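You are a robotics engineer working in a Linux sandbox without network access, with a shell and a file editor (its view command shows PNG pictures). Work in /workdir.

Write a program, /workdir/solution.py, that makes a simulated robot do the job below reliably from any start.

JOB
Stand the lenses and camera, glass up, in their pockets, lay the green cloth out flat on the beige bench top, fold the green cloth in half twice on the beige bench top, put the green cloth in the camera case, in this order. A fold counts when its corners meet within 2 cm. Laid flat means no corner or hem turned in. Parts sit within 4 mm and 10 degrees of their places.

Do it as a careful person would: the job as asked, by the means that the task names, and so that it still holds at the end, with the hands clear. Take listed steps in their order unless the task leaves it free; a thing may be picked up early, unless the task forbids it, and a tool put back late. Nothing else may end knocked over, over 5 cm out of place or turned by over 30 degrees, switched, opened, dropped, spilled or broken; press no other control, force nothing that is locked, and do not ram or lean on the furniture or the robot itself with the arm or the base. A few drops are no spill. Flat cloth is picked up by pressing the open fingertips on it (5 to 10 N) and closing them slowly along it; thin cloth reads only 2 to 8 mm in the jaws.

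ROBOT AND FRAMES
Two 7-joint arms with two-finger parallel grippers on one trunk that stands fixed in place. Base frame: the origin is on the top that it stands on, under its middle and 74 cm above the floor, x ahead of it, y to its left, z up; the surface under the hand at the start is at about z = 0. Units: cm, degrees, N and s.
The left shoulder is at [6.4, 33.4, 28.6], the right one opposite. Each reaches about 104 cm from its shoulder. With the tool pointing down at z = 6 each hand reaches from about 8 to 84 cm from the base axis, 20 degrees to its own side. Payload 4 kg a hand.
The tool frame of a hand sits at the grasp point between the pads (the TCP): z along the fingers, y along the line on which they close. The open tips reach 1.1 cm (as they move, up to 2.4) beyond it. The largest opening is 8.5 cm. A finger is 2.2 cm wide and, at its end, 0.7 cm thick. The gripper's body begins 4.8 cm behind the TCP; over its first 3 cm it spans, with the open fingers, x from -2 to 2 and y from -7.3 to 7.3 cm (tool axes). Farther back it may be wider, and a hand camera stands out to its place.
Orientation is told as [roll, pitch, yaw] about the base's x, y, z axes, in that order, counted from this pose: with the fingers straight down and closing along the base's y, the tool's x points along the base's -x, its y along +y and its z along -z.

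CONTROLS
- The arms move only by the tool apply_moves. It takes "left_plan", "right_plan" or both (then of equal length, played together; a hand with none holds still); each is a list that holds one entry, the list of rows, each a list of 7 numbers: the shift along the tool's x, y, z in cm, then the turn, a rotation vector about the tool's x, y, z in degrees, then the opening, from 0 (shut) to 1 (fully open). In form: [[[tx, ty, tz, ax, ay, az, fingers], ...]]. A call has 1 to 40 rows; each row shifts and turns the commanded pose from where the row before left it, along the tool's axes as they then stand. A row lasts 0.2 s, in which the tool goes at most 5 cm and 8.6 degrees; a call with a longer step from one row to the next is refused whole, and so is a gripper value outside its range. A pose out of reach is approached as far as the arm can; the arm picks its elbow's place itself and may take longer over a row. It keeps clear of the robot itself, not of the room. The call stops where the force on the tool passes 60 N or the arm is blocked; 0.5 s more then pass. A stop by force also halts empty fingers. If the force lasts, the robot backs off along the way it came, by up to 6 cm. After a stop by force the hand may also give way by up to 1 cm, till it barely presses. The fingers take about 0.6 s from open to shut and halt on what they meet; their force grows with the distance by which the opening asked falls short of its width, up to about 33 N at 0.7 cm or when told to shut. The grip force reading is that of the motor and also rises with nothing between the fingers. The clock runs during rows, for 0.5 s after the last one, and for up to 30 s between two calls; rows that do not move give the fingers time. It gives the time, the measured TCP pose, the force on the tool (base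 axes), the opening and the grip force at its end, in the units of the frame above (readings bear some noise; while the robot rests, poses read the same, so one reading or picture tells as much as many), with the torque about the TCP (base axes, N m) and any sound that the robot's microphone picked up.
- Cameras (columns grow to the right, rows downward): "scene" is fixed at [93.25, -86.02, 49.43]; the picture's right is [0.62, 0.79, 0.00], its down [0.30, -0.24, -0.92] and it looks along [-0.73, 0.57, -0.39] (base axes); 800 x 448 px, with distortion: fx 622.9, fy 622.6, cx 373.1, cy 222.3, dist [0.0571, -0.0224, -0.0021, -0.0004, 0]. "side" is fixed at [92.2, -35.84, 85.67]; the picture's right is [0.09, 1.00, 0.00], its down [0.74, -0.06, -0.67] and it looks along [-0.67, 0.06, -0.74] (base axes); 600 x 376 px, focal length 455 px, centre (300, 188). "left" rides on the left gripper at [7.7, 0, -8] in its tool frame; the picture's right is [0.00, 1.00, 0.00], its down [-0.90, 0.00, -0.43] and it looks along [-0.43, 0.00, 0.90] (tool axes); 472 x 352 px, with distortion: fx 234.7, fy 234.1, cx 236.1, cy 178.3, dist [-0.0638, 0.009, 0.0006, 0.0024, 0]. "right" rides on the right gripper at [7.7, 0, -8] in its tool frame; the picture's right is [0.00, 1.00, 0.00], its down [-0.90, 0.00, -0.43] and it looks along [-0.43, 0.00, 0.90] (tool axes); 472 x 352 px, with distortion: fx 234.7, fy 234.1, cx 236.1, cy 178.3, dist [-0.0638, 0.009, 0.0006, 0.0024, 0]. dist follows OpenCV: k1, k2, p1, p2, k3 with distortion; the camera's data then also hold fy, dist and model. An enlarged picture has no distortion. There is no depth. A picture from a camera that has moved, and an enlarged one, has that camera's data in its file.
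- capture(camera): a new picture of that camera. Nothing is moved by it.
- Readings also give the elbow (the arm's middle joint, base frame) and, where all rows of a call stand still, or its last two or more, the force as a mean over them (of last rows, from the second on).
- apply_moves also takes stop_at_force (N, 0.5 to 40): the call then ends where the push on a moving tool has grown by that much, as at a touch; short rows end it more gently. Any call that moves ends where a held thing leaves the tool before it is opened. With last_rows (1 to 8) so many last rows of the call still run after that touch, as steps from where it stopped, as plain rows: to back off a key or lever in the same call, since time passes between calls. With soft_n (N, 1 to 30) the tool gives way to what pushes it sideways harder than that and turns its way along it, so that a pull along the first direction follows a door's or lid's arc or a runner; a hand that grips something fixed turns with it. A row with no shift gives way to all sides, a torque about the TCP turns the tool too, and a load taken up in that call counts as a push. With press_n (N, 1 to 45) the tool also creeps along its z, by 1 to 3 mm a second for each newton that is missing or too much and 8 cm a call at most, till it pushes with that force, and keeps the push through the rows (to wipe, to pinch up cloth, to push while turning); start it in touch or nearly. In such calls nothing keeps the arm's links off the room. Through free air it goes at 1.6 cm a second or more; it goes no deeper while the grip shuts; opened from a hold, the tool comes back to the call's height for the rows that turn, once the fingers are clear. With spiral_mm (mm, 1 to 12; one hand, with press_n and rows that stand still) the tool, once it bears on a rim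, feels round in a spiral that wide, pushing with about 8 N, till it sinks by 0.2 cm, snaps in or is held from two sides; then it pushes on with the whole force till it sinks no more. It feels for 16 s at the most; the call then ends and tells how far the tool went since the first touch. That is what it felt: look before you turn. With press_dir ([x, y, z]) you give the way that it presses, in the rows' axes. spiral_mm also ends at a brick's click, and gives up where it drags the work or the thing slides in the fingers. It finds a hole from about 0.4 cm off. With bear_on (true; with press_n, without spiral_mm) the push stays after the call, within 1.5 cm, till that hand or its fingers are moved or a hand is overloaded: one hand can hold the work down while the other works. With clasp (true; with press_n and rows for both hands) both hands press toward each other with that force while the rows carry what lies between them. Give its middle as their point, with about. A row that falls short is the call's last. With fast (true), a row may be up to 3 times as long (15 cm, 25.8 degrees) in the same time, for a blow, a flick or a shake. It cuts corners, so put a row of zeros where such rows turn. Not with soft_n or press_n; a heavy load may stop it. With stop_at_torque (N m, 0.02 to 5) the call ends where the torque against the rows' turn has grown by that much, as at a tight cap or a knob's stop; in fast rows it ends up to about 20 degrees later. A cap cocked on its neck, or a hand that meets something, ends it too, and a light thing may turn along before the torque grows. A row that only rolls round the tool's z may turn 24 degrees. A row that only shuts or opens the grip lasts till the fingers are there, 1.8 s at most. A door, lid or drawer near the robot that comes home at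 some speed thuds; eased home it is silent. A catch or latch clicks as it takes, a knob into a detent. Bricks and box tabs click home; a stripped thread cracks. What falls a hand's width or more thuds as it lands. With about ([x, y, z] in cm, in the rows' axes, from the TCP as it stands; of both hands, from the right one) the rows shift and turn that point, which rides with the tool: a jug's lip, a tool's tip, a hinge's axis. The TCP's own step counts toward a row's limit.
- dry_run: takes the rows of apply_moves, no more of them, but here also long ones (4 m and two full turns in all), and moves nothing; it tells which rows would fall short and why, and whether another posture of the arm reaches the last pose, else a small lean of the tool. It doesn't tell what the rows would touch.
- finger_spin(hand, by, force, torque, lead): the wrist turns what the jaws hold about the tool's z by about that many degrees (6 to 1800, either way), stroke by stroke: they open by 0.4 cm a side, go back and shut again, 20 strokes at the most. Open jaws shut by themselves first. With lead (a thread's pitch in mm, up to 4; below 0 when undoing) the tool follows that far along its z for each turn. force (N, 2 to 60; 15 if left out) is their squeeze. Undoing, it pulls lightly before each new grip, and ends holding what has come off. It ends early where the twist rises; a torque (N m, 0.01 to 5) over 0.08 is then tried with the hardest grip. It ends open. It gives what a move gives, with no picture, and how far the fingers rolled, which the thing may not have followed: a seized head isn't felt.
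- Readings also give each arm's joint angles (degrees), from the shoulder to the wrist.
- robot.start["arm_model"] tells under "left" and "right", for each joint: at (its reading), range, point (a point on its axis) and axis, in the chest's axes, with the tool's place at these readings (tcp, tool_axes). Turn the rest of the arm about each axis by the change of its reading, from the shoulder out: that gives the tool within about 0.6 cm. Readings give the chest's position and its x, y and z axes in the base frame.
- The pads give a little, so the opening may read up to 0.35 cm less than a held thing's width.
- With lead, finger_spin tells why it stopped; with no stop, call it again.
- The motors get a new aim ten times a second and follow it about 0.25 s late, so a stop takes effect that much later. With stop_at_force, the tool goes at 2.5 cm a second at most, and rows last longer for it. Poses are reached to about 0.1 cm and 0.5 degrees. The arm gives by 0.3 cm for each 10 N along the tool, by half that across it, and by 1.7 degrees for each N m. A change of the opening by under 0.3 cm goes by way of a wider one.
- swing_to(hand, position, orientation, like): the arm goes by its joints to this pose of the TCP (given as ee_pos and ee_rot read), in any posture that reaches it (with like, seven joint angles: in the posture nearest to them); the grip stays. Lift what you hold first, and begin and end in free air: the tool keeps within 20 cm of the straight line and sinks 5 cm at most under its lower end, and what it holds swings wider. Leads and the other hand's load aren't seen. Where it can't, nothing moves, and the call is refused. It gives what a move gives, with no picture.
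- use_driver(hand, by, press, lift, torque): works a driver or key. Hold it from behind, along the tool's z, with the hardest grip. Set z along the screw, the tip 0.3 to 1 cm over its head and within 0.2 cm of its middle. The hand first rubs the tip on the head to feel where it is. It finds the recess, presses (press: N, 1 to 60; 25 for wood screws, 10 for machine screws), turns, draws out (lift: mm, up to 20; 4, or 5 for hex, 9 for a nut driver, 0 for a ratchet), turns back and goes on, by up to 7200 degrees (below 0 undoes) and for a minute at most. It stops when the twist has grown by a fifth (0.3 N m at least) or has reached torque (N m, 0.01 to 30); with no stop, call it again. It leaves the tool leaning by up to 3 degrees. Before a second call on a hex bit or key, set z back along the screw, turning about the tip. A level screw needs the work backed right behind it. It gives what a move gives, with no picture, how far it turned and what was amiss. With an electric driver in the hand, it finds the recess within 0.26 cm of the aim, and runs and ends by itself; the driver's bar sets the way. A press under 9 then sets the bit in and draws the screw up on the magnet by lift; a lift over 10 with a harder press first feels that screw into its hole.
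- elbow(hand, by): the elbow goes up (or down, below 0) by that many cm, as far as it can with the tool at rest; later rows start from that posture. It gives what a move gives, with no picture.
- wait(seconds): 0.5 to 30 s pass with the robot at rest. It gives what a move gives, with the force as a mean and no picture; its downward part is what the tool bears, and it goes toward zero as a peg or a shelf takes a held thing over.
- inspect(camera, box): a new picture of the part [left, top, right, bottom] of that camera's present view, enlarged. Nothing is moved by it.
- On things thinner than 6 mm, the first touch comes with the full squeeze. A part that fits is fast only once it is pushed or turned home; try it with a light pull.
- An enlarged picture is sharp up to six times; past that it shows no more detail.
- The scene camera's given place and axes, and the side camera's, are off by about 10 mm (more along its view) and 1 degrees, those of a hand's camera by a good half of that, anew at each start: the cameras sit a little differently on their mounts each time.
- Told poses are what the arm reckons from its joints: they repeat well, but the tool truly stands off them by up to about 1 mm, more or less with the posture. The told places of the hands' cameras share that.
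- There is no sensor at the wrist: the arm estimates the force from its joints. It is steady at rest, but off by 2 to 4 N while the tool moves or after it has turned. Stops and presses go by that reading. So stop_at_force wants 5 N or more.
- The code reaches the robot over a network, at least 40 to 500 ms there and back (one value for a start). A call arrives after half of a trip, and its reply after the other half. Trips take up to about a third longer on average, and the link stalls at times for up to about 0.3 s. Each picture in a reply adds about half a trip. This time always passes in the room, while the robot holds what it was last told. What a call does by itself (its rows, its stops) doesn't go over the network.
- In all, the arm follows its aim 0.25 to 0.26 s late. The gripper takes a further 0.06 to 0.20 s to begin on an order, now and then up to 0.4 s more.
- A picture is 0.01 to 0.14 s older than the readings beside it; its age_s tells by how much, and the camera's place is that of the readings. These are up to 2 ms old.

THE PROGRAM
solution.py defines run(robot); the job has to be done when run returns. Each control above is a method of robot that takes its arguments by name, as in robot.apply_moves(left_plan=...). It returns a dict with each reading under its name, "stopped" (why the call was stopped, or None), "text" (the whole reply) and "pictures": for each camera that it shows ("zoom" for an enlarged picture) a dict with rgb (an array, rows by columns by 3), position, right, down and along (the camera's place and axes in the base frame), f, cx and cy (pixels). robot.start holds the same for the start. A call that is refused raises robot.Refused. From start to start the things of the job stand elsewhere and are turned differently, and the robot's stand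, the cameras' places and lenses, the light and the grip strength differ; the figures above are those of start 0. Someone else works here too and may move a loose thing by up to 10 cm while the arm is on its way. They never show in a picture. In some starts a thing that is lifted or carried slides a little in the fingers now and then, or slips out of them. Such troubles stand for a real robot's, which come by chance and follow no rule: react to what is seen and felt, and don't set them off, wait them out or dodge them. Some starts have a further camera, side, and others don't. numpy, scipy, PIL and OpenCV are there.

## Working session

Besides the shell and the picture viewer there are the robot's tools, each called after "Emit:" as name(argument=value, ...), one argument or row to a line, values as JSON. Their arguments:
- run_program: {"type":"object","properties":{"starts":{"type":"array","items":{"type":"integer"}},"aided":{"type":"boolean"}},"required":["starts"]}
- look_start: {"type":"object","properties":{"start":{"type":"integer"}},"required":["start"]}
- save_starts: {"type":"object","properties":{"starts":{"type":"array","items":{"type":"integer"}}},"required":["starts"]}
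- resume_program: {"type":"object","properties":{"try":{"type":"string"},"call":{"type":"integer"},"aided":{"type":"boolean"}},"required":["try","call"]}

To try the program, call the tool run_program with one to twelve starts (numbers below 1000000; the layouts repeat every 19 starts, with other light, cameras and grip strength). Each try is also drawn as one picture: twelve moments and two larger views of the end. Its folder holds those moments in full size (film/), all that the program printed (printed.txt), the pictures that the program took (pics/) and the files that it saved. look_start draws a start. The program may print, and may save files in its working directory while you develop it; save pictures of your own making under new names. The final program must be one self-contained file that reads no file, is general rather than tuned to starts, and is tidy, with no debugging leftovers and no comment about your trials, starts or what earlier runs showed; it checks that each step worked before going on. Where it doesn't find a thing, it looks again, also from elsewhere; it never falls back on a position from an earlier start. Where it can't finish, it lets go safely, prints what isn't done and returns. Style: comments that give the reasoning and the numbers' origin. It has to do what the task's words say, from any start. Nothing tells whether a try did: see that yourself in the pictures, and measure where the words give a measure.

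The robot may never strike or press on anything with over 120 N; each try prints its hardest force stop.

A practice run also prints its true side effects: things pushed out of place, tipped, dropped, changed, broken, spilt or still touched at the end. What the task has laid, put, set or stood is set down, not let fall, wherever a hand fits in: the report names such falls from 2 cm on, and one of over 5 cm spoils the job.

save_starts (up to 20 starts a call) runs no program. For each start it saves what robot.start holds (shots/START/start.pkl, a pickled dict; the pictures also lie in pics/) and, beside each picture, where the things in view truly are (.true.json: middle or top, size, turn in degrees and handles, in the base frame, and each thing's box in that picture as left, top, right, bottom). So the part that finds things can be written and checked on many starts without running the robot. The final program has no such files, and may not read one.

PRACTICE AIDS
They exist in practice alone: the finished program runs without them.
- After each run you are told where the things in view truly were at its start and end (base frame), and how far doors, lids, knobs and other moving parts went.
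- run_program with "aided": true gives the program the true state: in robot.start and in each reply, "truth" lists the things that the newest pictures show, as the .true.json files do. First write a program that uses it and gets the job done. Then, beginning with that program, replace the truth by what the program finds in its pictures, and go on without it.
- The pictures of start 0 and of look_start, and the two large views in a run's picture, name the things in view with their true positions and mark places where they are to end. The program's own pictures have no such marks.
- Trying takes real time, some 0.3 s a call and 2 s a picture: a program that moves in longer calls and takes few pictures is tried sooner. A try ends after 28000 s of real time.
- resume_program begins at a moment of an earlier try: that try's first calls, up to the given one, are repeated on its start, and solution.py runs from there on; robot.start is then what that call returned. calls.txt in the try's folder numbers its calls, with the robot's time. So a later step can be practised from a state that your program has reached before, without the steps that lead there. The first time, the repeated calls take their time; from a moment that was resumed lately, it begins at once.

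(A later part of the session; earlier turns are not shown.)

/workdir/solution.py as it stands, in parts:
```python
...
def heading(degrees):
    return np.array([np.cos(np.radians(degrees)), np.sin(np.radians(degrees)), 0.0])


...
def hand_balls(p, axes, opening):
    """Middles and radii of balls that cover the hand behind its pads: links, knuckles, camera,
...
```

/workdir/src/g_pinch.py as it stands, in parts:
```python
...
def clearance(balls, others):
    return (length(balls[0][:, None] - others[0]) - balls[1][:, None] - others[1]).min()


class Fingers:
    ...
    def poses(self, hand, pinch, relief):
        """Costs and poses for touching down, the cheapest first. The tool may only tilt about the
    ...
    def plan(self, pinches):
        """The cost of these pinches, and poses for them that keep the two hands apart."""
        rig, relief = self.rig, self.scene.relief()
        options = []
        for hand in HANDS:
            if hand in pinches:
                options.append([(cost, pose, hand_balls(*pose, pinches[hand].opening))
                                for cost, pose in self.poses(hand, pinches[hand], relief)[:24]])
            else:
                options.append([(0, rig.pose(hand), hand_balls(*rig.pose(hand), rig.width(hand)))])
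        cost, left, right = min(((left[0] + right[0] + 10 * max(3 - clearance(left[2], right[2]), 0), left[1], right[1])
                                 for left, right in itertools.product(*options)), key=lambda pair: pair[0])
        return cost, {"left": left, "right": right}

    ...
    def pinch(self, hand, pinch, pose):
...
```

```bash
cd /workdir && cat src/a_rig.py && cat src/e_scene.py
```

```text
import collections
import functools
import itertools

import cv2
import numpy as np
from scipy import ndimage
from scipy.spatial.transform import Rotation

HANDS = ("left", "right")
SIDE = {"left": 1.0, "right": -1.0}
OTHER = {"left": "right", "right": "left"}
UP = np.array([0.0, 0.0, 1.0])
DOWN = np.diag([-1.0, 1.0, -1.0])  # the tool's axes at roll = pitch = yaw = 0


class Trouble(Exception):
    """A step did not work; whoever catches it looks again and retries."""


# ---------------------------------------------------------------- geometry

def unit(v):
    v = np.asarray(v, float)
    return v / np.maximum(np.linalg.norm(v, axis=-1, keepdims=True), 1e-9)


def length(v):
    return np.linalg.norm(v, axis=-1)


def at_height(p, z):
    return np.array([p[0], p[1], z], float)


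def heading(degrees):
    return np.array([np.cos(np.radians(degrees)), np.sin(np.radians(degrees)), 0.0])


def bearing(v):
    return float(np.degrees(np.arctan2(v[1], v[0])))


def wrap(degrees):
    return (degrees + 180.0) % 360.0 - 180.0


def turn(axis, degrees):
    return cv2.Rodrigues(unit(axis) * np.radians(degrees))[0]


def turn_between(a, b):
    """Rotation vector (degrees, in a's axes) that takes the axes a to the axes b."""
    return Rotation.from_matrix(a.T @ b).as_rotvec(degrees=True)


def tool_axes(yaw, lean=0.0, toward=0.0):
    """Fingers down at that yaw, then leant so that they point toward a bearing."""
    return turn(heading(toward - 90), lean) @ turn(UP, yaw) @ DOWN


def lean_and_yaw(axes):
    """Undoes tool_axes: the lean as a rotation vector, and the yaw, in degrees."""
    lean = unit(np.cross(-UP, axes[:, 2])) * np.degrees(np.arccos(np.clip(-axes[2, 2], -1, 1)))
    return lean, bearing(-(turn(lean, -length(lean)) @ axes)[:, 0])


# ---------------------------------------------------------------- the arms

# From arm_model: shoulder to elbow, elbow to wrist, wrist to TCP.
UPPER_ARM, FOREARM, WRIST = 42.1, 31.4, 30.95


def shoulder(hand):
    return np.array([6.0, 33.0 * SIDE[hand], 28.6])


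def posture(hand, p, axes):
    """Joint angles for a tool pose with the elbow straight up, or None if out of reach."""
    d = p - WRIST * axes[:, 2] - shoulder(hand)
    cos_elbow = (d @ d - UPPER_ARM ** 2 - FOREARM ** 2) / (2 * UPPER_ARM * FOREARM)
    if abs(cos_elbow) > 1:
        return None
    elbow = np.arccos(cos_elbow)
    swing = np.arctan2(d[1], d[0])
    lift = np.arctan2(np.hypot(d[0], d[1]), d[2]) - np.arctan2(
        FOREARM * np.sin(elbow), UPPER_ARM + FOREARM * cos_elbow)
    ca, sa, cb, sb = np.cos(swing), np.sin(swing), np.cos(lift + elbow), np.sin(lift + elbow)
    m = np.array([[ca * cb, sa * cb, -sb], [-sa, ca, 0], [ca * sb, sa * sb, cb]]) @ axes
    s = SIDE[hand]
    return np.degrees([-s * swing, lift, 0.0, elbow, s * np.arctan2(m[1, 2], m[0, 2]),
                       np.arccos(np.clip(m[2, 2], -1, 1)), s * np.arctan2(-m[2, 1], m[2, 0])])


def easy_yaw(hand, p):
    """The yaw that leaves the last joint in the middle of its range."""
    return bearing(np.asarray(p, float) - shoulder(hand)) + 180.0


def strain(hand, p, axes, bent_back=False):
    """Under 1 the pose is comfortable. Beyond, a joint nears its end, and the arm answers
    that by throwing its elbow out, as far as the walls behind and beside the bench. The wrist is
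    bent_back if the tool got there by tipping outward in the arm's own plane."""
    q = posture(hand, p, axes)
    if q is None:
        return 9.0
    if bent_back:
        q[4:] = 0, 61, 0  # as good as mid-range
    # Two arms' radii and the camera on the wrist want 19 cm from the other arm's column.
    gap = min(length((at - shoulder(OTHER[hand]))[:2]) for at in (p - WRIST * axes[:, 2],
                                                                  p - WRIST / 2 * axes[:, 2]))
    return max(abs(q[0]) / 95, (45 - q[1]) / 50, abs(q[3] - 80) / 58, abs(q[4]) / 110,
               abs(q[5] - 61) / 49, abs(q[6]) / 122, 1 + (19 - gap) / 20)


def between(hand, start, end, shares):
    """Poses on the straight way between two, turning the way round the last joint allows."""
    leans, yaws = [], []
    for p, axes in (start[:2], end[:2]):
        lean, yaw = lean_and_yaw(axes)
        middle = easy_yaw(hand, p - WRIST * axes[:, 2])
        leans.append(lean)
        yaws.append(middle + wrap(yaw - middle))
    poses = []
    for share in shares:
        lean = leans[0] + share * (leans[1] - leans[0])
        yaw = yaws[0] + share * (yaws[1] - yaws[0])
        poses.append((start[0] + share * (end[0] - start[0]),
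                      turn(lean, length(lean)) @ turn(UP, yaw) @ DOWN))
    return poses


def tip_reach(opening):
    """How far the tips stand beyond the TCP: they swing on 5.7 cm links, from 1.1 to 2.4 cm."""
    return np.sqrt(5.7 ** 2 - (opening / 2 - 0.55) ** 2) - 3.27


def easy_pose(hand, tip, wanted):
    """The pose with the shut fingertips at tip, leant from the wanted axes as little as
    comfortable reach allows."""
    outward = bearing(tip - shoulder(hand))
    best = None
    for lean in np.arange(-45, 56, 2.5):
        axes = turn(heading(outward - 90), lean) @ wanted
        p = tip - tip_reach(0) * axes[:, 2]
        cost = max(strain(hand, p, axes), 0.92) + abs(lean) / 400
        if best is None or cost < best[0]:
            best = cost, p, axes
    return best[1:]


@functools.lru_cache(None)
def hand_skin(opening):
    """Points on the pads, the fingers' backs and the balls of hand_balls, in the tool's axes."""
    middles, radii = hand_balls(np.zeros(3), np.eye(3), opening)
    spokes = unit(np.array(list(np.ndindex(3, 3, 3))) - 1)
    fingers = [(x * wide, s * (opening / 2 + out), tip_reach(opening) - back - more)
               for wide, out, back in ((1.1, 0, 0), (1.1, 0.75, 0), (0.8, 1.5, 0.8))
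               for x in (-1, 0, 1) for s in (-1, 1) for more in (0, 1.5, 3)]
    return np.vstack([fingers, *(middles[:, None] + radii[:, None, None] * spokes)])


def hand_balls(p, axes, opening):
    """Middles and radii of balls that cover the hand behind its pads: links, knuckles, camera,
    the two boxes on the wrist, the body and the wrist joint."""
    balls = np.array([ball for s in (-1, 1) for ball in (
        (0, s * (opening / 2 + 1.3), tip_reach(opening) - 5.4, 1.9), (0, s * 5.2, -7.0, 2.1),
        (6.5, s * 3.0, -15.0, 2.3))] + [
        (8.2, 0, -9.3, 2.3), (-4.8, 0, -11.0, 2.2), (0, 0, -10.0, 4.0), (0, 0, -16.0, 4.3),
        (0, 0, -23.0, 4.5), (0, 0, -WRIST, 6.0)])
    return p + balls[:, :3] @ axes.T, balls[:, 3]


# ---------------------------------------------------------------- pictures

# A hand camera's place, and its right, down and along as columns, in the tool's axes.
CAMERA_PLACE = np.array([7.7, 0.0, -8.0])
CAMERA_AXES = turn([0, 1, 0], -25.45) @ turn(UP, 90)


class View:
    """A hand camera's picture. mount is that camera's error (shift in cm, turn in degrees, both
    in its own axes); all its views share the array, so calibrating corrects the older ones too."""

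    def __init__(self, picture, mount, tool, opening):
        self.tool, self.opening = tool, opening
        self.rgb = np.ascontiguousarray(picture["rgb"])
        # For ratios of brightness; the 12 drowns the grain in the dark.
        self.smooth = cv2.GaussianBlur(self.rgb.astype(np.float32), (0, 0), 0.7) + 12
        self.mount = mount
        # Counted from the told pose of the tool, so that its error cancels when the tool goes there.
        self.told_eye = tool[0] + tool[1] @ CAMERA_PLACE
        self.told_axes = tool[1] @ CAMERA_AXES
        self.focal = np.array([picture["f"], picture.get("fy", picture["f"])], float)
        self.centre = np.array([picture["cx"], picture["cy"]]) - 0.5  # to count from a pixel's middle
        self.dist = np.array(picture.get("dist", np.zeros(5)), float)
        self.size = np.array(self.rgb.shape[1::-1])

    @property
    def eye(self):
        return self.told_eye + self.told_axes @ self.mount[:3]

    @property
    def axes(self):
        return self.told_axes @ turn(self.mount[3:], length(self.mount[3:]))

    def pixels(self, points):
        local = (np.asarray(points, float) - self.eye) @ self.axes
        xy = local[..., :2] / np.maximum(local[..., 2:], 1e-3)
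        if self.dist.any():
            k1, k2, p1, p2, _ = self.dist
            x, y = xy[..., 0], xy[..., 1]
            r = np.minimum(x * x + y * y, 2.5)  # the polynomial folds back outside the picture
            gain = 1 + k1 * r + k2 * r * r
            xy = np.stack([x * gain + 2 * p1 * x * y + p2 * (r + 2 * x * x),
                           y * gain + 2 * p2 * x * y + p1 * (r + 2 * y * y)], axis=-1)
        return xy * self.focal + self.centre

    def rays(self, pixels):
        xy = (np.asarray(pixels, float).reshape(-1, 1, 2) - self.centre) / self.focal
        xy = cv2.undistortPoints(xy, np.eye(3), self.dist).reshape(-1, 2)
        return unit(np.c_[xy, np.ones(len(xy))] @ self.axes.T)

    def on_plane(self, pixels, z):
        rays = self.rays(pixels)
        return self.eye + rays * ((z - self.eye[2]) / rays[:, 2:])

    def inside(self, pixels):
        return np.all((pixels >= 0) & (pixels <= self.size - 1), axis=-1)

    def bench_colour(self):
        """The colour of the pale things in the picture, mostly bench; it tells the colour cast."""
        total = self.smooth.sum(axis=2)
        pale = (np.ptp(self.smooth, axis=2) < 0.085 * total) & (total > np.percentile(total, 60))
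        return np.median(self.smooth[pale], axis=0) if pale.sum() > 500 else np.full(3, total.mean() / 2.5)

    def cover(self, bodies):
        """A mask of the pixels that these convex bodies, each given by points, cover."""
        mask = np.zeros(self.rgb.shape[:2], np.uint8)
        for points in bodies:
            hull = cv2.convexHull(np.clip(self.pixels(points), -2e4, 2e4).round().astype(np.int32))
            cv2.fillConvexPoly(mask, hull, 1)
        return mask

    def fingers(self):
        """A mask of the hand's own pads and links, with 0.1 cm to spare."""
        p, axes = self.tool
        gap, tip = self.opening / 2, tip_reach(self.opening) - 0.28  # as the pads show in pictures
        return self.cover(p + box_points(middle, half) @ axes.T for s in (-1, 1) for middle, half in (
            ((0, s * (gap + 0.4), tip - 1.9), (1.2, 0.5, 2.0)),
            ((0, s * (gap + 1.1), tip - 2.6), (0.9, 0.6, 2.2)),
            ((0, s * (gap + 1.6), tip - 6.2), (2.0, 1.8, 2.4))))

    def pad_outline(self):
        """Points and tangents on the three edges of each pad that stand against the background."""
        p, axes = self.tool
        gap, tip = self.opening / 2, tip_reach(self.opening) - 0.28
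        edges = np.array([[(1.1, gap + 0.55, tip), (1.1, gap + 0.15, tip)],
                          [(0.55, gap - 0.04, tip), (-0.65, gap - 0.04, tip)],
                          [(-1.1, gap + 0.03, tip - 0.9), (-1.1, gap + 0.03, tip - 3.0)]])
        points = [np.linspace(a, b, 10) for s in (-1, 1) for a, b in edges * (1, s, 1)]
        tangents = [-s * unit(b - a) for s in (-1, 1) for a, b in edges * (1, s, 1)]
        return p + np.vstack(points) @ axes.T, np.repeat(tangents, 10, axis=0) @ axes.T


# ---------------------------------------------------------------- the robot

FULL_OPENING = 8.5
ROW_SECONDS = 0.2


class Rig:
    """Moves in the base frame and pictures, on top of the robot's own calls."""

    def __init__(self, robot):
        self.robot = robot
        self.state = dict(robot.start)
        self.opening = {hand: min(self.width(hand), FULL_OPENING) for hand in HANDS}
        self.mount = {hand: np.zeros(6) for hand in HANDS}
        self.first_view = {hand: View(robot.start["pictures"][hand], self.mount[hand],
                                      self.pose(hand), self.width(hand)) for hand in HANDS}

    def call(self, name, **arguments):
        try:
            reply = getattr(self.robot, name)(**arguments)
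        except self.robot.Refused as refusal:
            raise Trouble(f"{name} was refused: {refusal}") from None
        self.state.update(reply)
        return reply

    def pose(self, hand):
        told = Rotation.from_euler("xyz", self.state[hand + "_ee_rot"], degrees=True)
        return np.array(self.state[hand + "_ee_pos"], float), told.as_matrix() @ DOWN

    def width(self, hand):
        return float(self.state[hand + "_width"])

    def force(self, hand):
        return np.array(self.state[hand + "_force"], float)

    def move(self, paths, speed=20.0, rest=0, **options):
        """Takes each hand named in paths through its list of (position, axes) or (position, axes,
        opening in cm), the hands in step, at up to speed cm/s. Tells why it stopped, or None."""
        now = {hand: (*self.pose(hand), self.opening[hand]) for hand in paths}
        rows = {hand: [] for hand in paths}
        for goals in zip(*paths.values()):
            goals = {hand: (*goal, now[hand][2])[:3] for hand, goal in zip(paths, goals)}
            count = 1
            for hand, goal in goals.items():
                way = between(hand, now[hand], goal, np.linspace(0, 1, 5))
                degrees = 4 * max(length(turn_between(a[1], b[1])) for a, b in zip(way, way[1:]))
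                count = max(count, degrees / 8.0,  # a row may turn 8.6 degrees
                            length(goal[0] - now[hand][0]) / (speed * ROW_SECONDS),
                            abs(goal[2] - now[hand][2]) / (speed * ROW_SECONDS))
            count = int(np.ceil(count))
            shares = np.arange(1, count + 1) / count
            for hand, goal in goals.items():
                p, axes, opening = now[hand]
                for share, (next_p, next_axes) in zip(shares, between(hand, now[hand], goal, shares)):
                    fingers = np.clip((opening + share * (goal[2] - opening)) / FULL_OPENING, 0, 1)
                    row = [*(axes.T @ (next_p - p)), *turn_between(axes, next_axes), fingers]
                    rows[hand].append([float(value) for value in row])
                    p, axes = next_p, next_axes
                now[hand] = goal
        for hand in paths:
            rows[hand] += [[0.0] * 6 + rows[hand][-1][6:]] * rest
            self.opening[hand] = now[hand][2]
        for first in range(0, len(rows[hand]), 40):
            plans = {hand + "_plan": [rows[hand][first:first + 40]] for hand in paths}
            stopped = self.call("apply_moves", **plans, **options)["stopped"]
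            if stopped:
                return stopped
        return None

    def glide(self, paths, **options):
        """A move on which nothing should be met or lost."""
        stopped = self.move(paths, **options)
        if stopped:
            raise Trouble(stopped)
        for hand, path in paths.items():  # the robot holds an arm back from the other without a word
            p, axes = self.pose(hand)
            if length(p - path[-1][0]) > 1.0 or length(turn_between(axes, path[-1][1])) > 5:
                raise Trouble(f"the {hand} hand fell short of its aim")

    def swing(self, hand, p, axes):
        angles = Rotation.from_matrix(axes @ DOWN).as_euler("xyz", degrees=True)
        self.call("swing_to", hand=hand, position=p.tolist(), orientation=angles.tolist(),
                  like=posture(hand, p, axes).tolist())

    def raise_elbow(self, hand):
        """Rows let the elbow drift sideways, toward the walls; this puts it back on top."""
        q = posture(hand, *self.pose(hand))
        if q is not None:
            top = shoulder(hand)[2] + UPPER_ARM * np.cos(np.radians(q[1]))
            sag = top - self.state[hand + "_elbow"][2]
            if sag > 1.0:
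                self.call("elbow", hand=hand, by=float(sag + 1.0))

    def look(self, hand, points=None):
        """A picture from that hand: the whole, or enlarged on these points."""
        p, axes = self.pose(hand)
        if points is None:
            picture = self.call("capture", camera=hand)["pictures"][hand]
        else:
            # The camera rides on the tool, so its first picture tells where a point of the
            # tool's frame shows.
            first = self.first_view[hand]
            pixels = first.pixels((np.asarray(points) - p) @ axes @ first.tool[1].T + first.tool[0])
            half = np.clip((np.ptp(pixels, axis=0) / first.size).max(), 1 / 6, 1) * first.size / 2
            middle = np.clip((pixels.min(axis=0) + pixels.max(axis=0)) / 2, half, first.size - half)
            box = [int(round(v)) for v in (*(middle - half), *(middle + half))]
            picture = self.call("inspect", camera=hand, box=box)["pictures"]["zoom"]
        return View(picture, self.mount[hand], (p, axes), self.width(hand))


def viewpoint(hand, target, distance, slant=0.0, toward=0.0, twist=0.0):
    """A comfortable tool pose whose camera sees target from that distance, as nearly as may be
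    along a line slanted toward a bearing and with the last joint twisted that far."""
    best = None
    wanted = tool_axes(0, slant, toward)[:, 2]
    outward = heading(bearing(target - shoulder(hand)))
    for give in np.linspace(-0.9, 0.9, 13):
        sight = unit(wanted + give * outward)
        for less in (1.0, 0.7, 0.4, 0.0):
            axes = tool_axes(easy_yaw(hand, target - (distance + 20) * sight) + less * twist,
                             np.degrees(np.arccos(-sight[2])), bearing(sight))
            # The part of the picture above the fingers has its middle 18 degrees off the tool's z.
            axes = axes @ turn([0, 1, 0], 18)
            p = target - distance * sight - axes @ CAMERA_PLACE
            cost = 20 * max(strain(hand, p, axes) - 0.95, 0) + abs(give) + 0.5 * (1 - less)
            if best is None or cost < best[0]:
                best = cost, p, axes
    return best[1:]


def box_points(middle, half):
    signs = np.array([[x, y, z] for x in (-1, 1) for y in (-1, 1) for z in (-1, 1)])
    return np.asarray(middle) + signs * half


# ---------------------------------------------------------------- what stands where

class Relief:
    """The heights of everything on the bench, on a raster."""

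    LOW, HIGH, STEP = np.array([-15.0, -100.0]), np.array([95.0, 100.0]), 0.2

    def __init__(self, case, parts):
        grid = plane_grid(self.LOW, self.HIGH, self.STEP, 0)
        self.heights = case.height(grid).astype(np.float32)
        for part in sorted(parts, key=lambda part: np.vstack(part.bodies())[:, 2].max()):
            corners = np.vstack(part.bodies())
            cv2.fillConvexPoly(self.heights, cv2.convexHull(self.cells(corners)[:, ::-1].copy()),
                               corners[:, 2].max())
        self.wall_y = case.board.origin[1] + 63  # on the left, at the bench's end
        self.widened = {}

    def cells(self, points):
        cells = np.round((points[..., :2] - self.LOW) / self.STEP).astype(np.int32)
        return np.clip(cells, 0, np.array(self.heights.shape, np.int32) - 1)

    def room(self, points, margin):
        """How far the lowest of these points is above whatever stands within margin of it."""
        if margin not in self.widened:
            size = 2 * round(margin / self.STEP) + 1
            self.widened[margin] = cv2.dilate(self.heights,
                                              cv2.getStructuringElement(cv2.MORPH_ELLIPSE, (size, size)))
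        return (points[:, 2] - self.widened[margin][tuple(self.cells(points).T)]).min()

    def cramped(self, points):
        """Whether any of these points comes near the wall, the trunk or an arm's column."""
        columns = np.array([np.zeros(3), *map(shoulder, HANDS)])
        return points[:, 1].max() > self.wall_y - 3 or length((points[:, None] - columns)[..., :2]).min() < 8


def posed(points, pose):
    return pose[0] + points @ pose[1].T


def raised(pose, by):
    return pose[0] + by * UP, pose[1]


def low_way(hand, start, end, points, relief, spare):
    """Poses from start to above end, just so high that these points, which ride with the tool,
    pass spare cm over and beside everything. The way bends round the arm's own column."""
    poses = between(hand, start, end, np.linspace(0, 1, 41))
    spokes = np.array([at_height(p - WRIST * axes[:, 2] - shoulder(hand), 0) for p, axes in poses])
    lack = np.maximum(min(length(spokes[0]), length(spokes[-1]), 32) - length(spokes), 0)
    poses = [(p + push, axes) for (p, axes), push in zip(poses, lack[:, None] * unit(spokes))]
    needed = [pose[0][2] + spare - relief.room(posed(points, pose), spare) for pose in poses]
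    level = max((z for z, (p, _) in zip(needed, poses) if z > p[2]), default=0)
    return [(at_height(p, max(p[2], z)), axes)
            for z, (p, axes) in zip([level] * 6 + needed[-1:], poses[::8] + poses[-1:])]


class Scene:
    """What is known of the bench, and the ways across it."""

    def __init__(self, rig):
        self.rig = rig
        self.case = None
        self.parts = {}

    def relief(self, without=None):
        return Relief(self.case, [part for name, part in self.parts.items() if name != without])

    def travel(self, hand, pose, opening=FULL_OPENING):
        """Takes the empty hand to a pose, or as far above it as clears everything by 1.6 cm."""
        rig = self.rig
        if length(rig.pose(hand)[0] - pose[0]) + length(turn_between(rig.pose(hand)[1], pose[1])) < 1:
            return
        points = np.vstack([hand_skin(opening), hand_skin(round(rig.width(hand), 1))])
        relief = self.relief()
        p, axes = rig.pose(hand)
        way = [(p, axes)]
        if axes[2, 0] > 0.5 and axes[:, 2] @ unit(at_height(p - shoulder(hand), 0)) > 0.6:
            # A wrist that is bent back comes forward the way it went.
            way += low_way(hand, way[0], easy_pose(hand, p, tool_axes(easy_yaw(hand, p))), points, relief, 1.6)
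        way += low_way(hand, way[-1], pose, points, relief, 1.6)
        rig.glide({hand: way[1:2] + [(*step, opening) for step in way[2:]]}, rest=1)
        rig.raise_elbow(hand)

    def park(self, hand):
        """Takes a hand to its own side, out of the other's way and sight."""
        y = self.case.origin[1]
        p = np.array([33, max(y + 50, 40) if hand == "left" else min(y - 45, -35), 36.0])
        self.travel(hand, (p, tool_axes(easy_yaw(hand, p))))

    def look_at(self, hand, target, distance, slant=0.0, toward=0.0, twist=0.0, points=None):
        self.travel(hand, viewpoint(hand, target, distance, slant, toward, twist))
        return self.rig.look(hand, points)

    def get_bearings(self):
        """Unwinds the wrists, finds the case, and calibrates each hand's camera on its foam."""
        rig = self.rig
        rig.swing("right", np.array([40, -45, 40.0]), tool_axes(180))
        rig.swing("left", np.array([43, 12, 40.0]), tool_axes(180))
        self.case = self.search_case("left")
        for hand in ("right", "left"):
            self.park(OTHER[hand])
            for _ in range(3):
                if self.calibrate(hand):
                    break
                self.case = self.search_case(hand)
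            else:
                raise Trouble(f"the {hand} camera's pictures of the case don't agree")

    def search_case(self, hand):
        first = 12 if self.case is None else self.case.origin[1]
        for y in (first, first - 15, first + 15):
            self.rig.glide({hand: [easy_pose(hand, np.array([43, y, 37.6]), tool_axes(180))]}, rest=1)
            case = find_case(self.rig.look(hand))
            if case:
                return case
        raise Trouble("the case isn't to be seen")

    def calibrate(self, hand):
        rig, strip = self.rig, self.case.strip()
        outward = bearing(strip.mean(axis=0) - shoulder(hand))
        views, pad_views = [], []
        for way in ((25, 22, outward + 90, -70), (34, 0, 0, 0), (25, 22, outward - 90, 70)):
            self.travel(hand, viewpoint(hand, strip.mean(axis=0), *way), 4.0)
            views.append(rig.look(hand, strip))
            pad_views.append(rig.look(hand, posed(box_points([0, 0, 0.5], [1.2, 3.8, 2.0]), rig.pose(hand))))
        rig.mount[hand][:] = 0
        case, share = fit_case(views, [find_strip(view, self.case) for view in views],
                               mounts=[rig.mount[hand]], pad_views=pad_views)
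        print("calibrated", hand, case.pose, share, rig.mount[hand])
        if share < 0.6:
            rig.mount[hand][:] = 0
            return False
        self.case = case
        return True

    def seat(self, name):
        """The part as it stands in its pocket."""
        return Part(name, self.case.pocket(name) + SHAPES[name][1] / 2 * UP, self.case.axes)

    def seated(self, name):
        """Whether the part was last seen in its pocket, inside the job's 4 mm and 10 degrees."""
        part = self.parts.get(name)
        return part is not None and length(part.middle - self.seat(name).middle) < 0.35 and part.tilt < 8

    def follow_case(self, case):
        """Takes a new measure of the case; what sits in its pockets has gone along."""
        seated = list(filter(self.seated, SHAPES))
        case.board = self.case.board
        self.case = case
        self.parts.update({name: self.seat(name) for name in seated})

    def measure_case(self, hand):
        """Finds the case again from above, also if it was moved. The grip stays."""
        rig = self.rig
        for enough in (0.87, 0.8, 0.7):  # the long sides alone make up 0.77
            strip = self.case.strip()
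            self.travel(hand, viewpoint(hand, strip.mean(axis=0), 27, 15, 180), rig.opening[hand])
            view = rig.look(hand, strip)
            case, share = max((fit_case([view], [guess], self.parts.values())
                               for guess in (self.case, find_strip(view, self.case))), key=lambda fit: fit[1])
            print("case", case.pose, share)
            if share > enough:
                return self.follow_case(case)
            self.follow_case(self.search_case(hand))
        raise Trouble("the pockets aren't to be seen")

    def check_pockets(self, hand):
        """Measures the parts believed to be in their pockets, and forgets those that aren't there."""
        self.rig.move({hand: [(*raised(self.rig.pose(hand), 2), FULL_OPENING)]})
        self.measure_case(hand)
        for name in list(filter(self.seated, SHAPES)):
            seat = self.seat(name)
            view = self.rig.look(hand, box_points(seat.middle + UP, 3.0))
            # Held upright and at the seat's height, one that leans or stands high shows off to one side.
            self.parts[name], share = refit_part(
                seat, view, self.hiding(view, seat),
                lambda part: 10 * np.r_[part.middle[2] - seat.middle[2], 2 * part.axis[:2]],
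                all_round(0.15), (0.15, 0.12))
            print("pocket", name, self.parts[name].middle - seat.middle, self.parts[name].tilt, share)
            if share < 0.72 or not self.seated(name):
                del self.parts[name]

    def hiding(self, view, part):
        """A mask of where the fingers, nearer parts or a pocket's walls hide this part."""
        distance = length(part.middle - view.eye)
        mask = view.fingers() | view.cover(
            body for other in self.parts.values() for body in other.bodies()
            if other.name != part.name and length(other.middle - view.eye) < distance)
        if within(self.case.to_own(part.middle), *Case.FOAM):
            points = part.to_base(1.15 * skin(part.name, 0.3)[0])
            if points[:, 2].min() < Case.FOAM_Z - 1:
                mask |= 1 - view.cover([points[points[:, 2] > Case.FOAM_Z + 0.3]])
        return mask
```

```bash
cd /workdir && cat src/d_clothsee.py && cat dev/mock.py && cat dev/t5.py dev/keys.sh dev/dv.py
```

```text
# ---------------------------------------------------------------- seeing the cloth

def greenness(view):
    """About 0 on bench, case and robot, 0.2 to 0.4 on the cloth; shadows don't change it."""
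    red, green, blue = np.moveaxis((view.smooth - 6) / (view.bench_colour() - 6), 2, 0)
    return np.minimum((green - red) / (green + red), 3 * (green - blue) / (green + blue) + 0.08)


OUTLINE_STEP = 0.2
Tip = collections.namedtuple("Tip", "place inward angle")


def cloth_rim(view):
    """The pixels round the largest green patch, or None."""
    green = cv2.resize(greenness(view), None, fx=2, fy=2)
    mask = cv2.morphologyEx((green > 0.075).astype(np.uint8), cv2.MORPH_OPEN, np.ones((3, 3)))
    mask = cv2.morphologyEx(mask, cv2.MORPH_CLOSE, np.ones((5, 5)))  # the sheen on a crease is grey
    count, labels = cv2.connectedComponents(mask)
    sure = np.bincount(labels[green > 0.18], minlength=count)
    sure[0] = 0
    if sure.max() < 600:
        return None
    rims, _ = cv2.findContours((labels == sure.argmax()).astype(np.uint8), cv2.RETR_EXTERNAL,
                               cv2.CHAIN_APPROX_NONE)
    return max(rims, key=len)[:, 0] / 2 - 0.25


class Outline:
    """The outline of the lying cloth, anticlockwise, in the base frame."""

    def __init__(self, view, rim, z=0.15):
        self.view = view
        self.cut_off = bool(rim.min() < 1 or np.any(rim > view.size - 2))
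        points = ndimage.gaussian_filter1d(view.on_plane(rim, z), 1.2, axis=0, mode="wrap")
        moments = cv2.moments(points[:, :2].astype(np.float32))
        self.area = moments["m00"]
        self.middle = np.array([moments["m10"] / self.area, moments["m01"] / self.area, 0])
        if cv2.contourArea(points[:, :2].astype(np.float32), oriented=True) < 0:
            points = points[::-1]
        run = np.r_[0, np.cumsum(length(np.diff(points, axis=0)))]
        even = np.arange(0, run[-1], OUTLINE_STEP)
        self.points = np.c_[np.interp(even, run, points[:, 0]), np.interp(even, run, points[:, 1]),
                            np.zeros(len(even))]

    def angles(self, arm):
        """The inner angle at each point between the chords of that length, and its bisector."""
        steps = int(arm / OUTLINE_STEP)
        ahead, back = (np.roll(self.points, k, axis=0) - self.points for k in (-steps, steps))
        first = np.degrees(np.arctan2(ahead[:, 1], ahead[:, 0]))
        angle = (np.degrees(np.arctan2(back[:, 1], back[:, 0])) - first) % 360
        return angle, first + angle / 2

    def tips(self, bluntest=140):
        """The points that stick out."""
        wide, inward = self.angles(4.0)
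        angle = (wide + self.angles(1.2)[0]) / 2
        least = ndimage.minimum_filter1d(angle, int(4.0 / OUTLINE_STEP), mode="wrap")
        return [Tip(self.points[k], inward[k], angle[k])
                for k in np.flatnonzero((angle == least) & (angle < bluntest))]

    def beside(self, place, along=0.0):
        """The point that lies so far along the outline from the one nearest to a place."""
        k = (length(self.points - place).argmin() + round(along / OUTLINE_STEP)) % len(self.points)
        angle, inward = self.angles(2.0)
        return Tip(self.points[k], inward[k], angle[k])

    def shift_in(self, view, spot):
        """How far a closer view has the outline round a spot shifted: by the arms' errors, a few
        mm. Raises Trouble if it shows something else there."""
        grid = plane_grid(spot[:2] - 8, spot[:2] + 8, 0.1, 0.15)
        pixels = view.pixels(grid)
        usable = view.inside(pixels) & (sample(cv2.dilate(view.fingers(), np.ones((9, 9))), pixels) == 0)
        green = sample(greenness(view), pixels) > 0.075
        before = np.zeros(np.add(green.shape, 20), np.uint8)
        cv2.fillPoly(before, [np.round(160 * (self.points - grid[0, 0] + 1)[:, 1::-1]).astype(np.int32)], 1, shift=4)
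        wrong = 0.01 * cv2.matchTemplate(before.astype(np.float32), green.astype(np.float32), cv2.TM_SQDIFF,
                                         mask=usable.astype(np.float32))  # in cm2
        shifts = -plane_grid((-1, -1), (1.05, 1.05), 0.1, 0)
        best = np.unravel_index((wrong + 1.5 * length(shifts)).argmin(), wrong.shape)
        print("shift_in", shifts[best], wrong[best], 0.01 * usable.sum())
        if wrong[best] > 0.002 * usable.sum():
            raise Trouble("the cloth isn't where it was")
        return shifts[best]

    def corners(self):
        """The four corners of a cloth that lies about square to the bench: near left, near right,
        far right, far left. Each is where its two hems would meet; also gives how far the cloth
        stays from that point, which is more than a few mm if the corner is turned in."""
        (_, _), _, slant = cv2.minAreaRect(self.points[:, :2].astype(np.float32))
        slant = (slant + 45) % 90 - 45
        stretch = np.arange(2.5 / OUTLINE_STEP, 9.0 / OUTLINE_STEP).astype(int)
        corners = []
        for diagonal in (135, 225, 315, 45):
            tip = np.argmax(self.points @ heading(slant + diagonal))
            normals, offsets = [], []
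            for way in (-1, 1):
                hem = self.points[(tip + way * stretch) % len(self.points), :2]
                normals.append(np.linalg.svd(hem - hem.mean(axis=0))[2][1])
                offsets.append(normals[-1] @ hem.mean(axis=0))
            corners.append(at_height(np.linalg.lstsq(normals, offsets, rcond=None)[0], 0))
        corners = np.array(corners)
        return corners, length(corners[:, None] - self.points).min(axis=1)

    def waviness(self, corners):
        """How far the outline strays from the straight lines between these corners."""
        polygon = corners[:, :2].astype(np.float32)
        return max(abs(cv2.pointPolygonTest(polygon, (x, y), True)) for x, y, _ in self.points[::3])


def front_edge(view, y):
    """The x at which the pale bench ends and the darker floor shows, or None."""
    grid = plane_grid((45, y - 25), (75, y + 25), 0.2, 0)
    pixels = view.pixels(grid)
    blue = np.log(sample(view.smooth, pixels)[..., 2])
    usable = view.inside(pixels) & (sample(ndimage.maximum_filter(greenness(view), 5), pixels) < 0.075)
    usable = usable[:-6] & usable[6:]
    drop = ((blue[:-6] - blue[6:]) * usable).sum(axis=1) / np.maximum(usable.sum(axis=1), 120)
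    return grid[drop.argmax() + 3, 0, 0] if drop.max() > 0.2 else None
# kinematic stand-in: checks that the cloth code runs, and its strain / clearance along every row
import sys,os; os.chdir('/tmp')
src=open('/workdir/solution.py').read(); exec(compile(src,'solution.py','exec'))
import builtins; P=builtins.print
CY=float(sys.argv[1]); LAY=int(sys.argv[2]); layout=lambda:LAY
def log(*a):
    if str(a[0]).startswith(('EXC','Look','VARI','END','The','Not','All')) or len(sys.argv)>3: P(*a)
print=log
class R:
    class Refused(Exception): pass
    def __init__(s):
        s.p={'left':(np.array([33,41,36.]),tool_axes(190)),'right':(np.array([33,-54,36.]),tool_axes(140))}; s.w={h:8.5 for h in HANDS}
        pic=dict(rgb=np.zeros((352,472,3),np.uint8),f=235,cx=236,cy=176); s.pics={'left':pic,'right':pic,'zoom':pic}; s.start=s.st(); s.n=0
    def st(s):
        d=dict(stopped=None,text='',clock=0,pictures=s.pics)
        for h in HANDS: d.update({h+'_ee_pos':s.p[h][0],h+'_ee_rot':Rotation.from_matrix(s.p[h][1]@DOWN).as_euler('xyz',degrees=True),h+'_width':max(s.w[h],.2),h+'_force':np.zeros(3),h+'_elbow':[0,0,99],h+'_gripper_force':0})
        return d
    def capture(s,**k): return s.st()
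    inspect=capture
    def apply_moves(s,**k):
        n=len(next(v for a,v in k.items() if a.endswith('plan'))[0]); worst={h:0 for h in HANDS}; gap=99; room=99; s.n+=1; q={}
        for i in range(n):
            for h in HANDS:
                if h+'_plan' in k:
                    r=np.array(k[h+'_plan'][0][i]); p,a=s.p[h]; assert length(r[:3])<=5 and length(r[3:6])<=8.6,r
                    s.p[h]=p+a@r[:3],a@turn(r[3:6],length(r[3:6])); s.w[h]=r[6]*8.5
                    if strain(h,*s.p[h])>worst[h]: worst[h]=strain(h,*s.p[h]); q[h]=(s.p[h][0].round(),np.round(posture(h,*s.p[h])) if worst[h]<9 else None)
                    room=min(room,REL.room(posed(hand_skin(round(s.w[h],1)),s.p[h]),0.2))
            gap=min(gap,clearance(*[hand_balls(*s.p[h],s.w[h]) for h in HANDS]))
        if max(worst.values())>1.02 or gap<2 or room<-0.1:
            import traceback
            P('  !',s.n,[f.name for f in traceback.extract_stack()[3:-4]][-4:],{h:(round(w,2),*q[h]) for h,w in worst.items() if w>1.02},'gap %.1f room %.1f'%(gap,room))
        return s.st()
Rig.look=_look
def gb(self):
    global REL
    self.case=Case(36.5,CY,0); self.parts={n:self.seat(n) for n in SHAPES}; REL=self.relief()
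Scene.get_bearings=gb; Scene.check_pockets=Scene.measure_case=lambda *a:None; Stowing.run=lambda s:None
front_edge=lambda *a:57.5
Outline.shift_in=lambda *a:np.zeros(3)
class FV:
    size=np.array([9999,9999])
    def on_plane(s,r,z): return np.c_[r-200,np.zeros(len(r))]
def poly(c):
    c=np.array(c,float)[:,:2]; return Outline(FV(),np.vstack([np.linspace(a,b,int(length(b-a)*10),endpoint=False) for a,b in zip(c,np.roll(c,-1,0))])+200)
S=dict(n=0,poly=[(15,CY-70),(30,CY-72),(40,CY-60),(22,CY-56)])
_rel=Fingers.release
def rel(self,hands,*a,**k):
    l,r=self.tip('left'),self.tip('right'); u=unit(at_height(r-l,0)); w=np.cross(UP,u); S['n']+=1; n=S['n']; m=(l+r)/2
    if len(hands)==1 and n>1: m=r; u=heading(-90); w=heading(0)
    W,D=(35.1,35.1) if n<4 else (35.1,17.4) if n==4 else (17.4,17.2)
    S['poly']=[l,r,l+20*u+27*w] if n==1 else [m+a*W/2*u+(b*D-1.6)*w for a,b in ((-1,0),(1,0),(1,1),(-1,1))]
    _rel(self,hands,*a,**k)
Fingers.release=rel
_see=Folding.see; cloth_rim=lambda v:None
def see(self,hand,m,d):
    _see(self,hand,m,d)
    if hand=='left': t=self.fingers.tip('right'); return poly([t,t+(7,32,0),t+(2,38,0),t+(-4,32,0)])
    return poly(S['poly'])
Folding.see=see
run(R())
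from dv import *
import re
ims=[]
for s in map(int,sys.argv[2:]):
    V=views(f'{sys.argv[1]}_start{s}'); L=open(f'/workdir/runs/{sys.argv[1]}_start{s}/log.txt').read().split('\n'); got={}
    for l in L:
        m=re.match(r'\s+view (\d+)',l)
        if m: n=int(m[1])
        if l.startswith('SURVEY'): got[l.split()[1]]=n
        if l.startswith('END'): got['end']=n
    for k,half in (('rough',21),('flat',21),('fold1',20),('fold2',13),('end',15)):
        if k not in got: ims.append(np.zeros((9,9,3),np.uint8)); continue
        v=V[got[k]]; t=v.truth['green cloth']; c=t['centre']; sc=150/half; im=ortho(v,c,half,sc); im=np.clip(im*(200/np.percentile(im,90)),0,255).astype(np.uint8)
        for q in t['own_corners']: dots(im,[(q[1]-c[1]+half)*sc,(q[0]-c[0]+half)*sc],r=1.5)
        cv2.putText(im,f'{s} {k}',(3,12),0,0.45,(0,0,0),1); ims.append(im)
mont(ims,'/workdir/dev/m.png',5,300,300)
#!/bin/bash
# usage: keys.sh run start [n]
grep -vE '^   (#|view)' runs/$1_start$2/log.txt | sed -E 's/([0-9]\.[0-9]{2})[0-9]+/\1/g; s/array//g; s/ +/ /g' | cut -c1-${W:-170} | head -${3:-200}
import sys,pickle,glob,os
sys.path.insert(0,'/workdir/dev')
for f in sorted(glob.glob('/workdir/src/*.py')): exec(compile(open(f).read(),f,'exec'))
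from mont import mont
np.set_printoptions(precision=2,suppress=True,linewidth=200)
def views(run):
    run=glob.glob('/workdir/runs/'+run)[0]; out={}; M={h:np.zeros(6) for h in HANDS}
    with open(run+'/views.pkl','rb') as f:
        while 1:
            try: d=pickle.load(f)
            except EOFError: break
            d['pic']['rgb']=cv2.imread(run+'/v%03d.png'%d['n'])[:,:,::-1]
            M[d['hand']][:]=d['mount']
            v=View(d['pic'],M[d['hand']],d['pose'][d['hand']],d['width'][d['hand']]); v.d=d; v.n=d['n']; v.truth=d['truth']; out[d['n']]=v
    return out
S6=(3,4,6,7,8,9,10,13,15,16,17,18)
def cal6(s):
    V=views(f'006_start{s}'); cy=V[10].truth['camera case']['centre'][1]
    for ns,pv in (((18,19,21),20),((10,11,13),12)):
        vs=[V[n] for n in ns]; c,e=fit_case(vs,[find_strip(v,Case(36.5,cy,0)) for v in vs],[V[pv].mount],[V[pv]])
    return V,c,e
def ortho(v,c,half,s=10,z=0,img=None):
    X,Y=np.meshgrid(np.arange(-half,half,1/s)+c[0],np.arange(-half,half,1/s)+c[1],indexing='ij')
    uv=v.pixels(np.dstack([X,Y,X*0+z])).astype(np.float32)
    return cv2.remap(v.rgb[:,:,::-1] if img is None else img,uv[...,0],uv[...,1],cv2.INTER_LINEAR)
def dots(im,uv,col=(0,0,255),k=1,r=1):
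    for q in np.reshape(uv,(-1,2)):
        if np.all(np.abs(q)<3000): cv2.circle(im,tuple(np.round(((q+.5)*k-.5)*16).astype(int).tolist()),int(16*r),col,-1,cv2.LINE_AA,4)
```

```bash
cd /workdir && python3 - <<'E'
s=open('src/g_pinch.py').read()
s=s.replace("""                options.append([(cost, pose, hand_balls(*pose, pinches[hand].opening))
                                for cost, pose in self.poses(hand, pinches[hand], relief)[:24]])""","""                pinch = pinches[hand]
                follow = pinch.at_edge * pinch.opening / 2 * heading(pinch.way)
                options.append([(cost, (p, axes), hand_balls(p + follow, axes, pinch.opening))
                                for cost, (p, axes) in self.poses(hand, pinch, relief)[:36]])""")
s=s.replace("10 * max(3 - clearance(left[2], right[2]), 0)","20 * max(3 - clearance(left[2], right[2]), 0)")
open('src/g_pinch.py','w').write(s)
E
cat src/*.py dev/hook.py dev/exp6.py > solution.py; export OMP_NUM_THREADS=1; for l in 2 5 1; do python3 dev/mock.py -9 $l; done; python3 dev/mock.py 21 8;python3 dev/mock.py 21 3
```

```text
VARIANT 3.0 1.8 4.0 c 4 2
  ! 16 ['shake_out', 'take_tip', 'take', 'pinch'] {'left': (np.float64(1.13), array([ 42., -32.,   3.]), array([ 62.,  80.,   0.,  15.,   2.,  82., -60.]))} gap 23.8 room 0.5
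  ! 17 ['shake_out', 'take_tip', 'take', 'pinch'] {'left': (np.float64(1.15), array([ 42., -32.,   4.]), array([ 62.,  79.,   0.,  13.,   2.,  84., -60.]))} gap 23.6 room 2.0
  ! 18 ['shake_out', 'draw_in', 'carry', 'glide'] {'left': (np.float64(1.04), array([ 42., -32.,   7.]), array([ 62.,  74.,   0.,  20.,   2.,  81., -60.]))} gap 22.8 room 4.8
  ! 33 ['shake_out', 'rel', 'release'] {'left': (np.float64(1.04), array([ 20., -25.,   4.]), array([ 77.,  45.,   0., 100.,   4.,  13., -82.]))} gap 21.9 room 1.0
  ! 69 ['take', 'travel', 'glide'] {'left': (np.float64(1.08), array([ 32., -40.,   7.]), array([ 75.,  71.,   0.,  28.,  12.,  70., 132.]))} gap 5.3 room 5.0
  ! 70 ['take', 'pinch', 'glide'] {'left': (np.float64(1.08), array([ 32., -40.,   6.]), array([ 75.,  72.,   0.,  29.,  12.,  68., 132.]))} gap 3.9 room 0.7
  ! 71 ['take', 'pinch'] {'left': (np.float64(1.07), array([ 32., -40.,   3.]), array([ 75.,  74.,   0.,  30.,  12.,  65., 131.]))} gap 3.9 room 0.7
  ! 72 ['take', 'pinch'] {'left': (np.float64(1.07), array([ 32., -40.,   3.]), array([ 75.,  74.,   0.,  30.,  12.,  65., 131.]))} gap 3.9 room 0.6
  ! 73 ['take', 'pinch'] {'left': (np.float64(1.07), array([ 32., -40.,   5.]), array([ 75.,  73.,   0.,  30.,  12.,  67., 131.]))} gap 4.2 room 2.0
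  ! 78 ['draw_in', 'carry', 'glide'] {'left': (np.float64(1.45), array([ 45., -33.,  20.]), array([ 60.,  43.,   0.,  86.,  76.,   2., 177.]))} gap 4.5 room 4.4
  ! 79 ['draw_in', 'carry', 'glide'] {'left': (np.float64(1.26), array([ 46., -33.,  20.]), array([ 59.,  43.,   0.,  86.,  76.,   1., 154.]))} gap 7.5 room 13.8
  ! 96 ['carry', 'glide'] {} gap 2.0 room 1.6
  ! 97 ['rel', 'release'] {} gap 2.0 room 1.6
  ! 98 ['rel', 'release'] {} gap 2.0 room 1.8
  ! 99 ['park', 'travel', 'glide'] {} gap 2.0 room 10.8
END
VARIANT 3.0 3.0 3.0 c 4 3
  ! 16 ['shake_out', 'take_tip', 'take', 'pinch'] {'left': (np.float64(1.13), array([ 42., -32.,   3.]), array([ 62.,  80.,   0.,  15.,   2.,  82., -60.]))} gap 23.8 room 0.5
  ! 17 ['shake_out', 'take_tip', 'take', 'pinch'] {'left': (np.float64(1.15), array([ 42., -32.,   4.]), array([ 62.,  79.,   0.,  13.,   2.,  84., -60.]))} gap 23.6 room 2.0
  ! 18 ['shake_out', 'draw_in', 'carry', 'glide'] {'left': (np.float64(1.04), array([ 42., -32.,   7.]), array([ 62.,  74.,   0.,  20.,   2.,  81., -60.]))} gap 22.8 room 4.8
  ! 33 ['shake_out', 'rel', 'release'] {'left': (np.float64(1.04), array([ 20., -25.,   4.]), array([ 77.,  45.,   0., 100.,   4.,  13., -82.]))} gap 21.9 room 1.0
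  ! 69 ['take', 'travel', 'glide'] {'left': (np.float64(1.08), array([ 32., -40.,   7.]), array([ 75.,  71.,   0.,  28.,  12.,  70., 132.]))} gap 5.3 room 5.0
  ! 70 ['take', 'pinch', 'glide'] {'left': (np.float64(1.08), array([ 32., -40.,   6.]), array([ 75.,  72.,   0.,  29.,  12.,  68., 132.]))} gap 3.9 room 0.7
  ! 71 ['take', 'pinch'] {'left': (np.float64(1.07), array([ 32., -40.,   3.]), array([ 75.,  74.,   0.,  30.,  12.,  65., 131.]))} gap 3.9 room 0.7
  ! 72 ['take', 'pinch'] {'left': (np.float64(1.07), array([ 32., -40.,   3.]), array([ 75.,  74.,   0.,  30.,  12.,  65., 131.]))} gap 3.9 room 0.6
  ! 73 ['take', 'pinch'] {'left': (np.float64(1.07), array([ 32., -40.,   5.]), array([ 75.,  73.,   0.,  30.,  12.,  67., 131.]))} gap 4.2 room 2.0
  ! 78 ['draw_in', 'carry', 'glide'] {'left': (np.float64(1.45), array([ 45., -33.,  20.]), array([ 60.,  43.,   0.,  86.,  76.,   2., 177.]))} gap 4.5 room 4.4
  ! 79 ['draw_in', 'carry', 'glide'] {'left': (np.float64(1.26), array([ 46., -33.,  20.]), array([ 59.,  43.,   0.,  86.,  76.,   1., 154.]))} gap 7.5 room 13.8
END
VARIANT 2.5 3.0 3.0 a 6 4
  ! 16 ['shake_out', 'take_tip', 'take', 'pinch'] {'left': (np.float64(1.05), array([ 42., -32.,   3.]), array([ 62.,  78.,   0.,  19.,   2.,  80., -60.]))} gap 24.3 room 0.6
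  ! 17 ['shake_out', 'take_tip', 'take', 'pinch'] {'left': (np.float64(1.07), array([ 42., -32.,   4.]), array([ 62.,  77.,   0.,  18.,   2.,  81., -60.]))} gap 24.1 room 2.0
  ! 33 ['shake_out', 'rel', 'release'] {'left': (np.float64(1.04), array([ 20., -25.,   4.]), array([ 77.,  45.,   0., 100.,   4.,  13., -82.]))} gap 22.4 room 1.0
END
VARIANT 3.0 1.8 3.0 c 4 4
  ! 69 ['take', 'travel', 'glide'] {'left': (np.float64(1.06), array([ 32., -33.,   7.]), array([ 74.,  59.,   0.,  56.,  14.,  54., 130.]))} gap 5.3 room 5.0
  ! 70 ['take', 'pinch', 'glide'] {'left': (np.float64(1.06), array([ 32., -33.,   6.]), array([ 74.,  60.,   0.,  56.,  14.,  53., 129.]))} gap 3.9 room 0.7
  ! 71 ['take', 'pinch'] {'left': (np.float64(1.05), array([ 32., -33.,   3.]), array([ 74.,  62.,   0.,  57.,  14.,  50., 128.]))} gap 3.9 room 0.7
  ! 72 ['take', 'pinch'] {'left': (np.float64(1.05), array([ 32., -33.,   3.]), array([ 74.,  62.,   0.,  57.,  14.,  50., 128.]))} gap 3.9 room 0.6
  ! 73 ['take', 'pinch'] {'left': (np.float64(1.05), array([ 32., -33.,   5.]), array([ 74.,  61.,   0.,  57.,  14.,  51., 129.]))} gap 4.2 room 2.0
  ! 78 ['draw_in', 'carry', 'glide'] {'left': (np.float64(1.12), array([ 46., -27.,  20.]), array([  57.,   37.,    0.,   92.,    8.,    6., -121.]))} gap 4.2 room 4.5
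  ! 79 ['draw_in', 'carry', 'glide'] {'left': (np.float64(1.16), array([ 48., -25.,  20.]), array([  53.,   38.,    0.,   93.,  -32.,    5., -142.]))} gap 6.4 room 17.5
  ! 95 ['carry', 'glide'] {'right': (np.float64(1.07), array([62., 15., 24.]), array([  40.,   58.,    0.,   25.,    0.,   84., -130.]))} gap 4.5 room 4.7
  ! 96 ['carry', 'glide'] {'right': (np.float64(1.23), array([33., 15.,  6.]), array([  60.,   48.,    0.,   82.,    0.,   50., -150.]))} gap 3.9 room 1.5
  ! 97 ['rel', 'release'] {'right': (np.float64(1.23), array([33., 15.,  6.]), array([  60.,   48.,    0.,   82.,    0.,   50., -150.]))} gap 3.9 room 1.4
  ! 98 ['rel', 'release'] {'right': (np.float64(1.22), array([35., 15.,  6.]), array([  59.,   48.,    0.,   81.,    0.,   51., -149.]))} gap 3.9 room 1.6
  ! 100 ['see', 'look_at', 'travel', 'glide'] {'right': (np.float64(1.21), array([36., 15., 15.]), array([  58.,   42.,    0.,   74.,    0.,   63., -148.]))} gap 38.3 room 11.2
END
VARIANT 2.0 3.0 4.0 b 5 3
END
```

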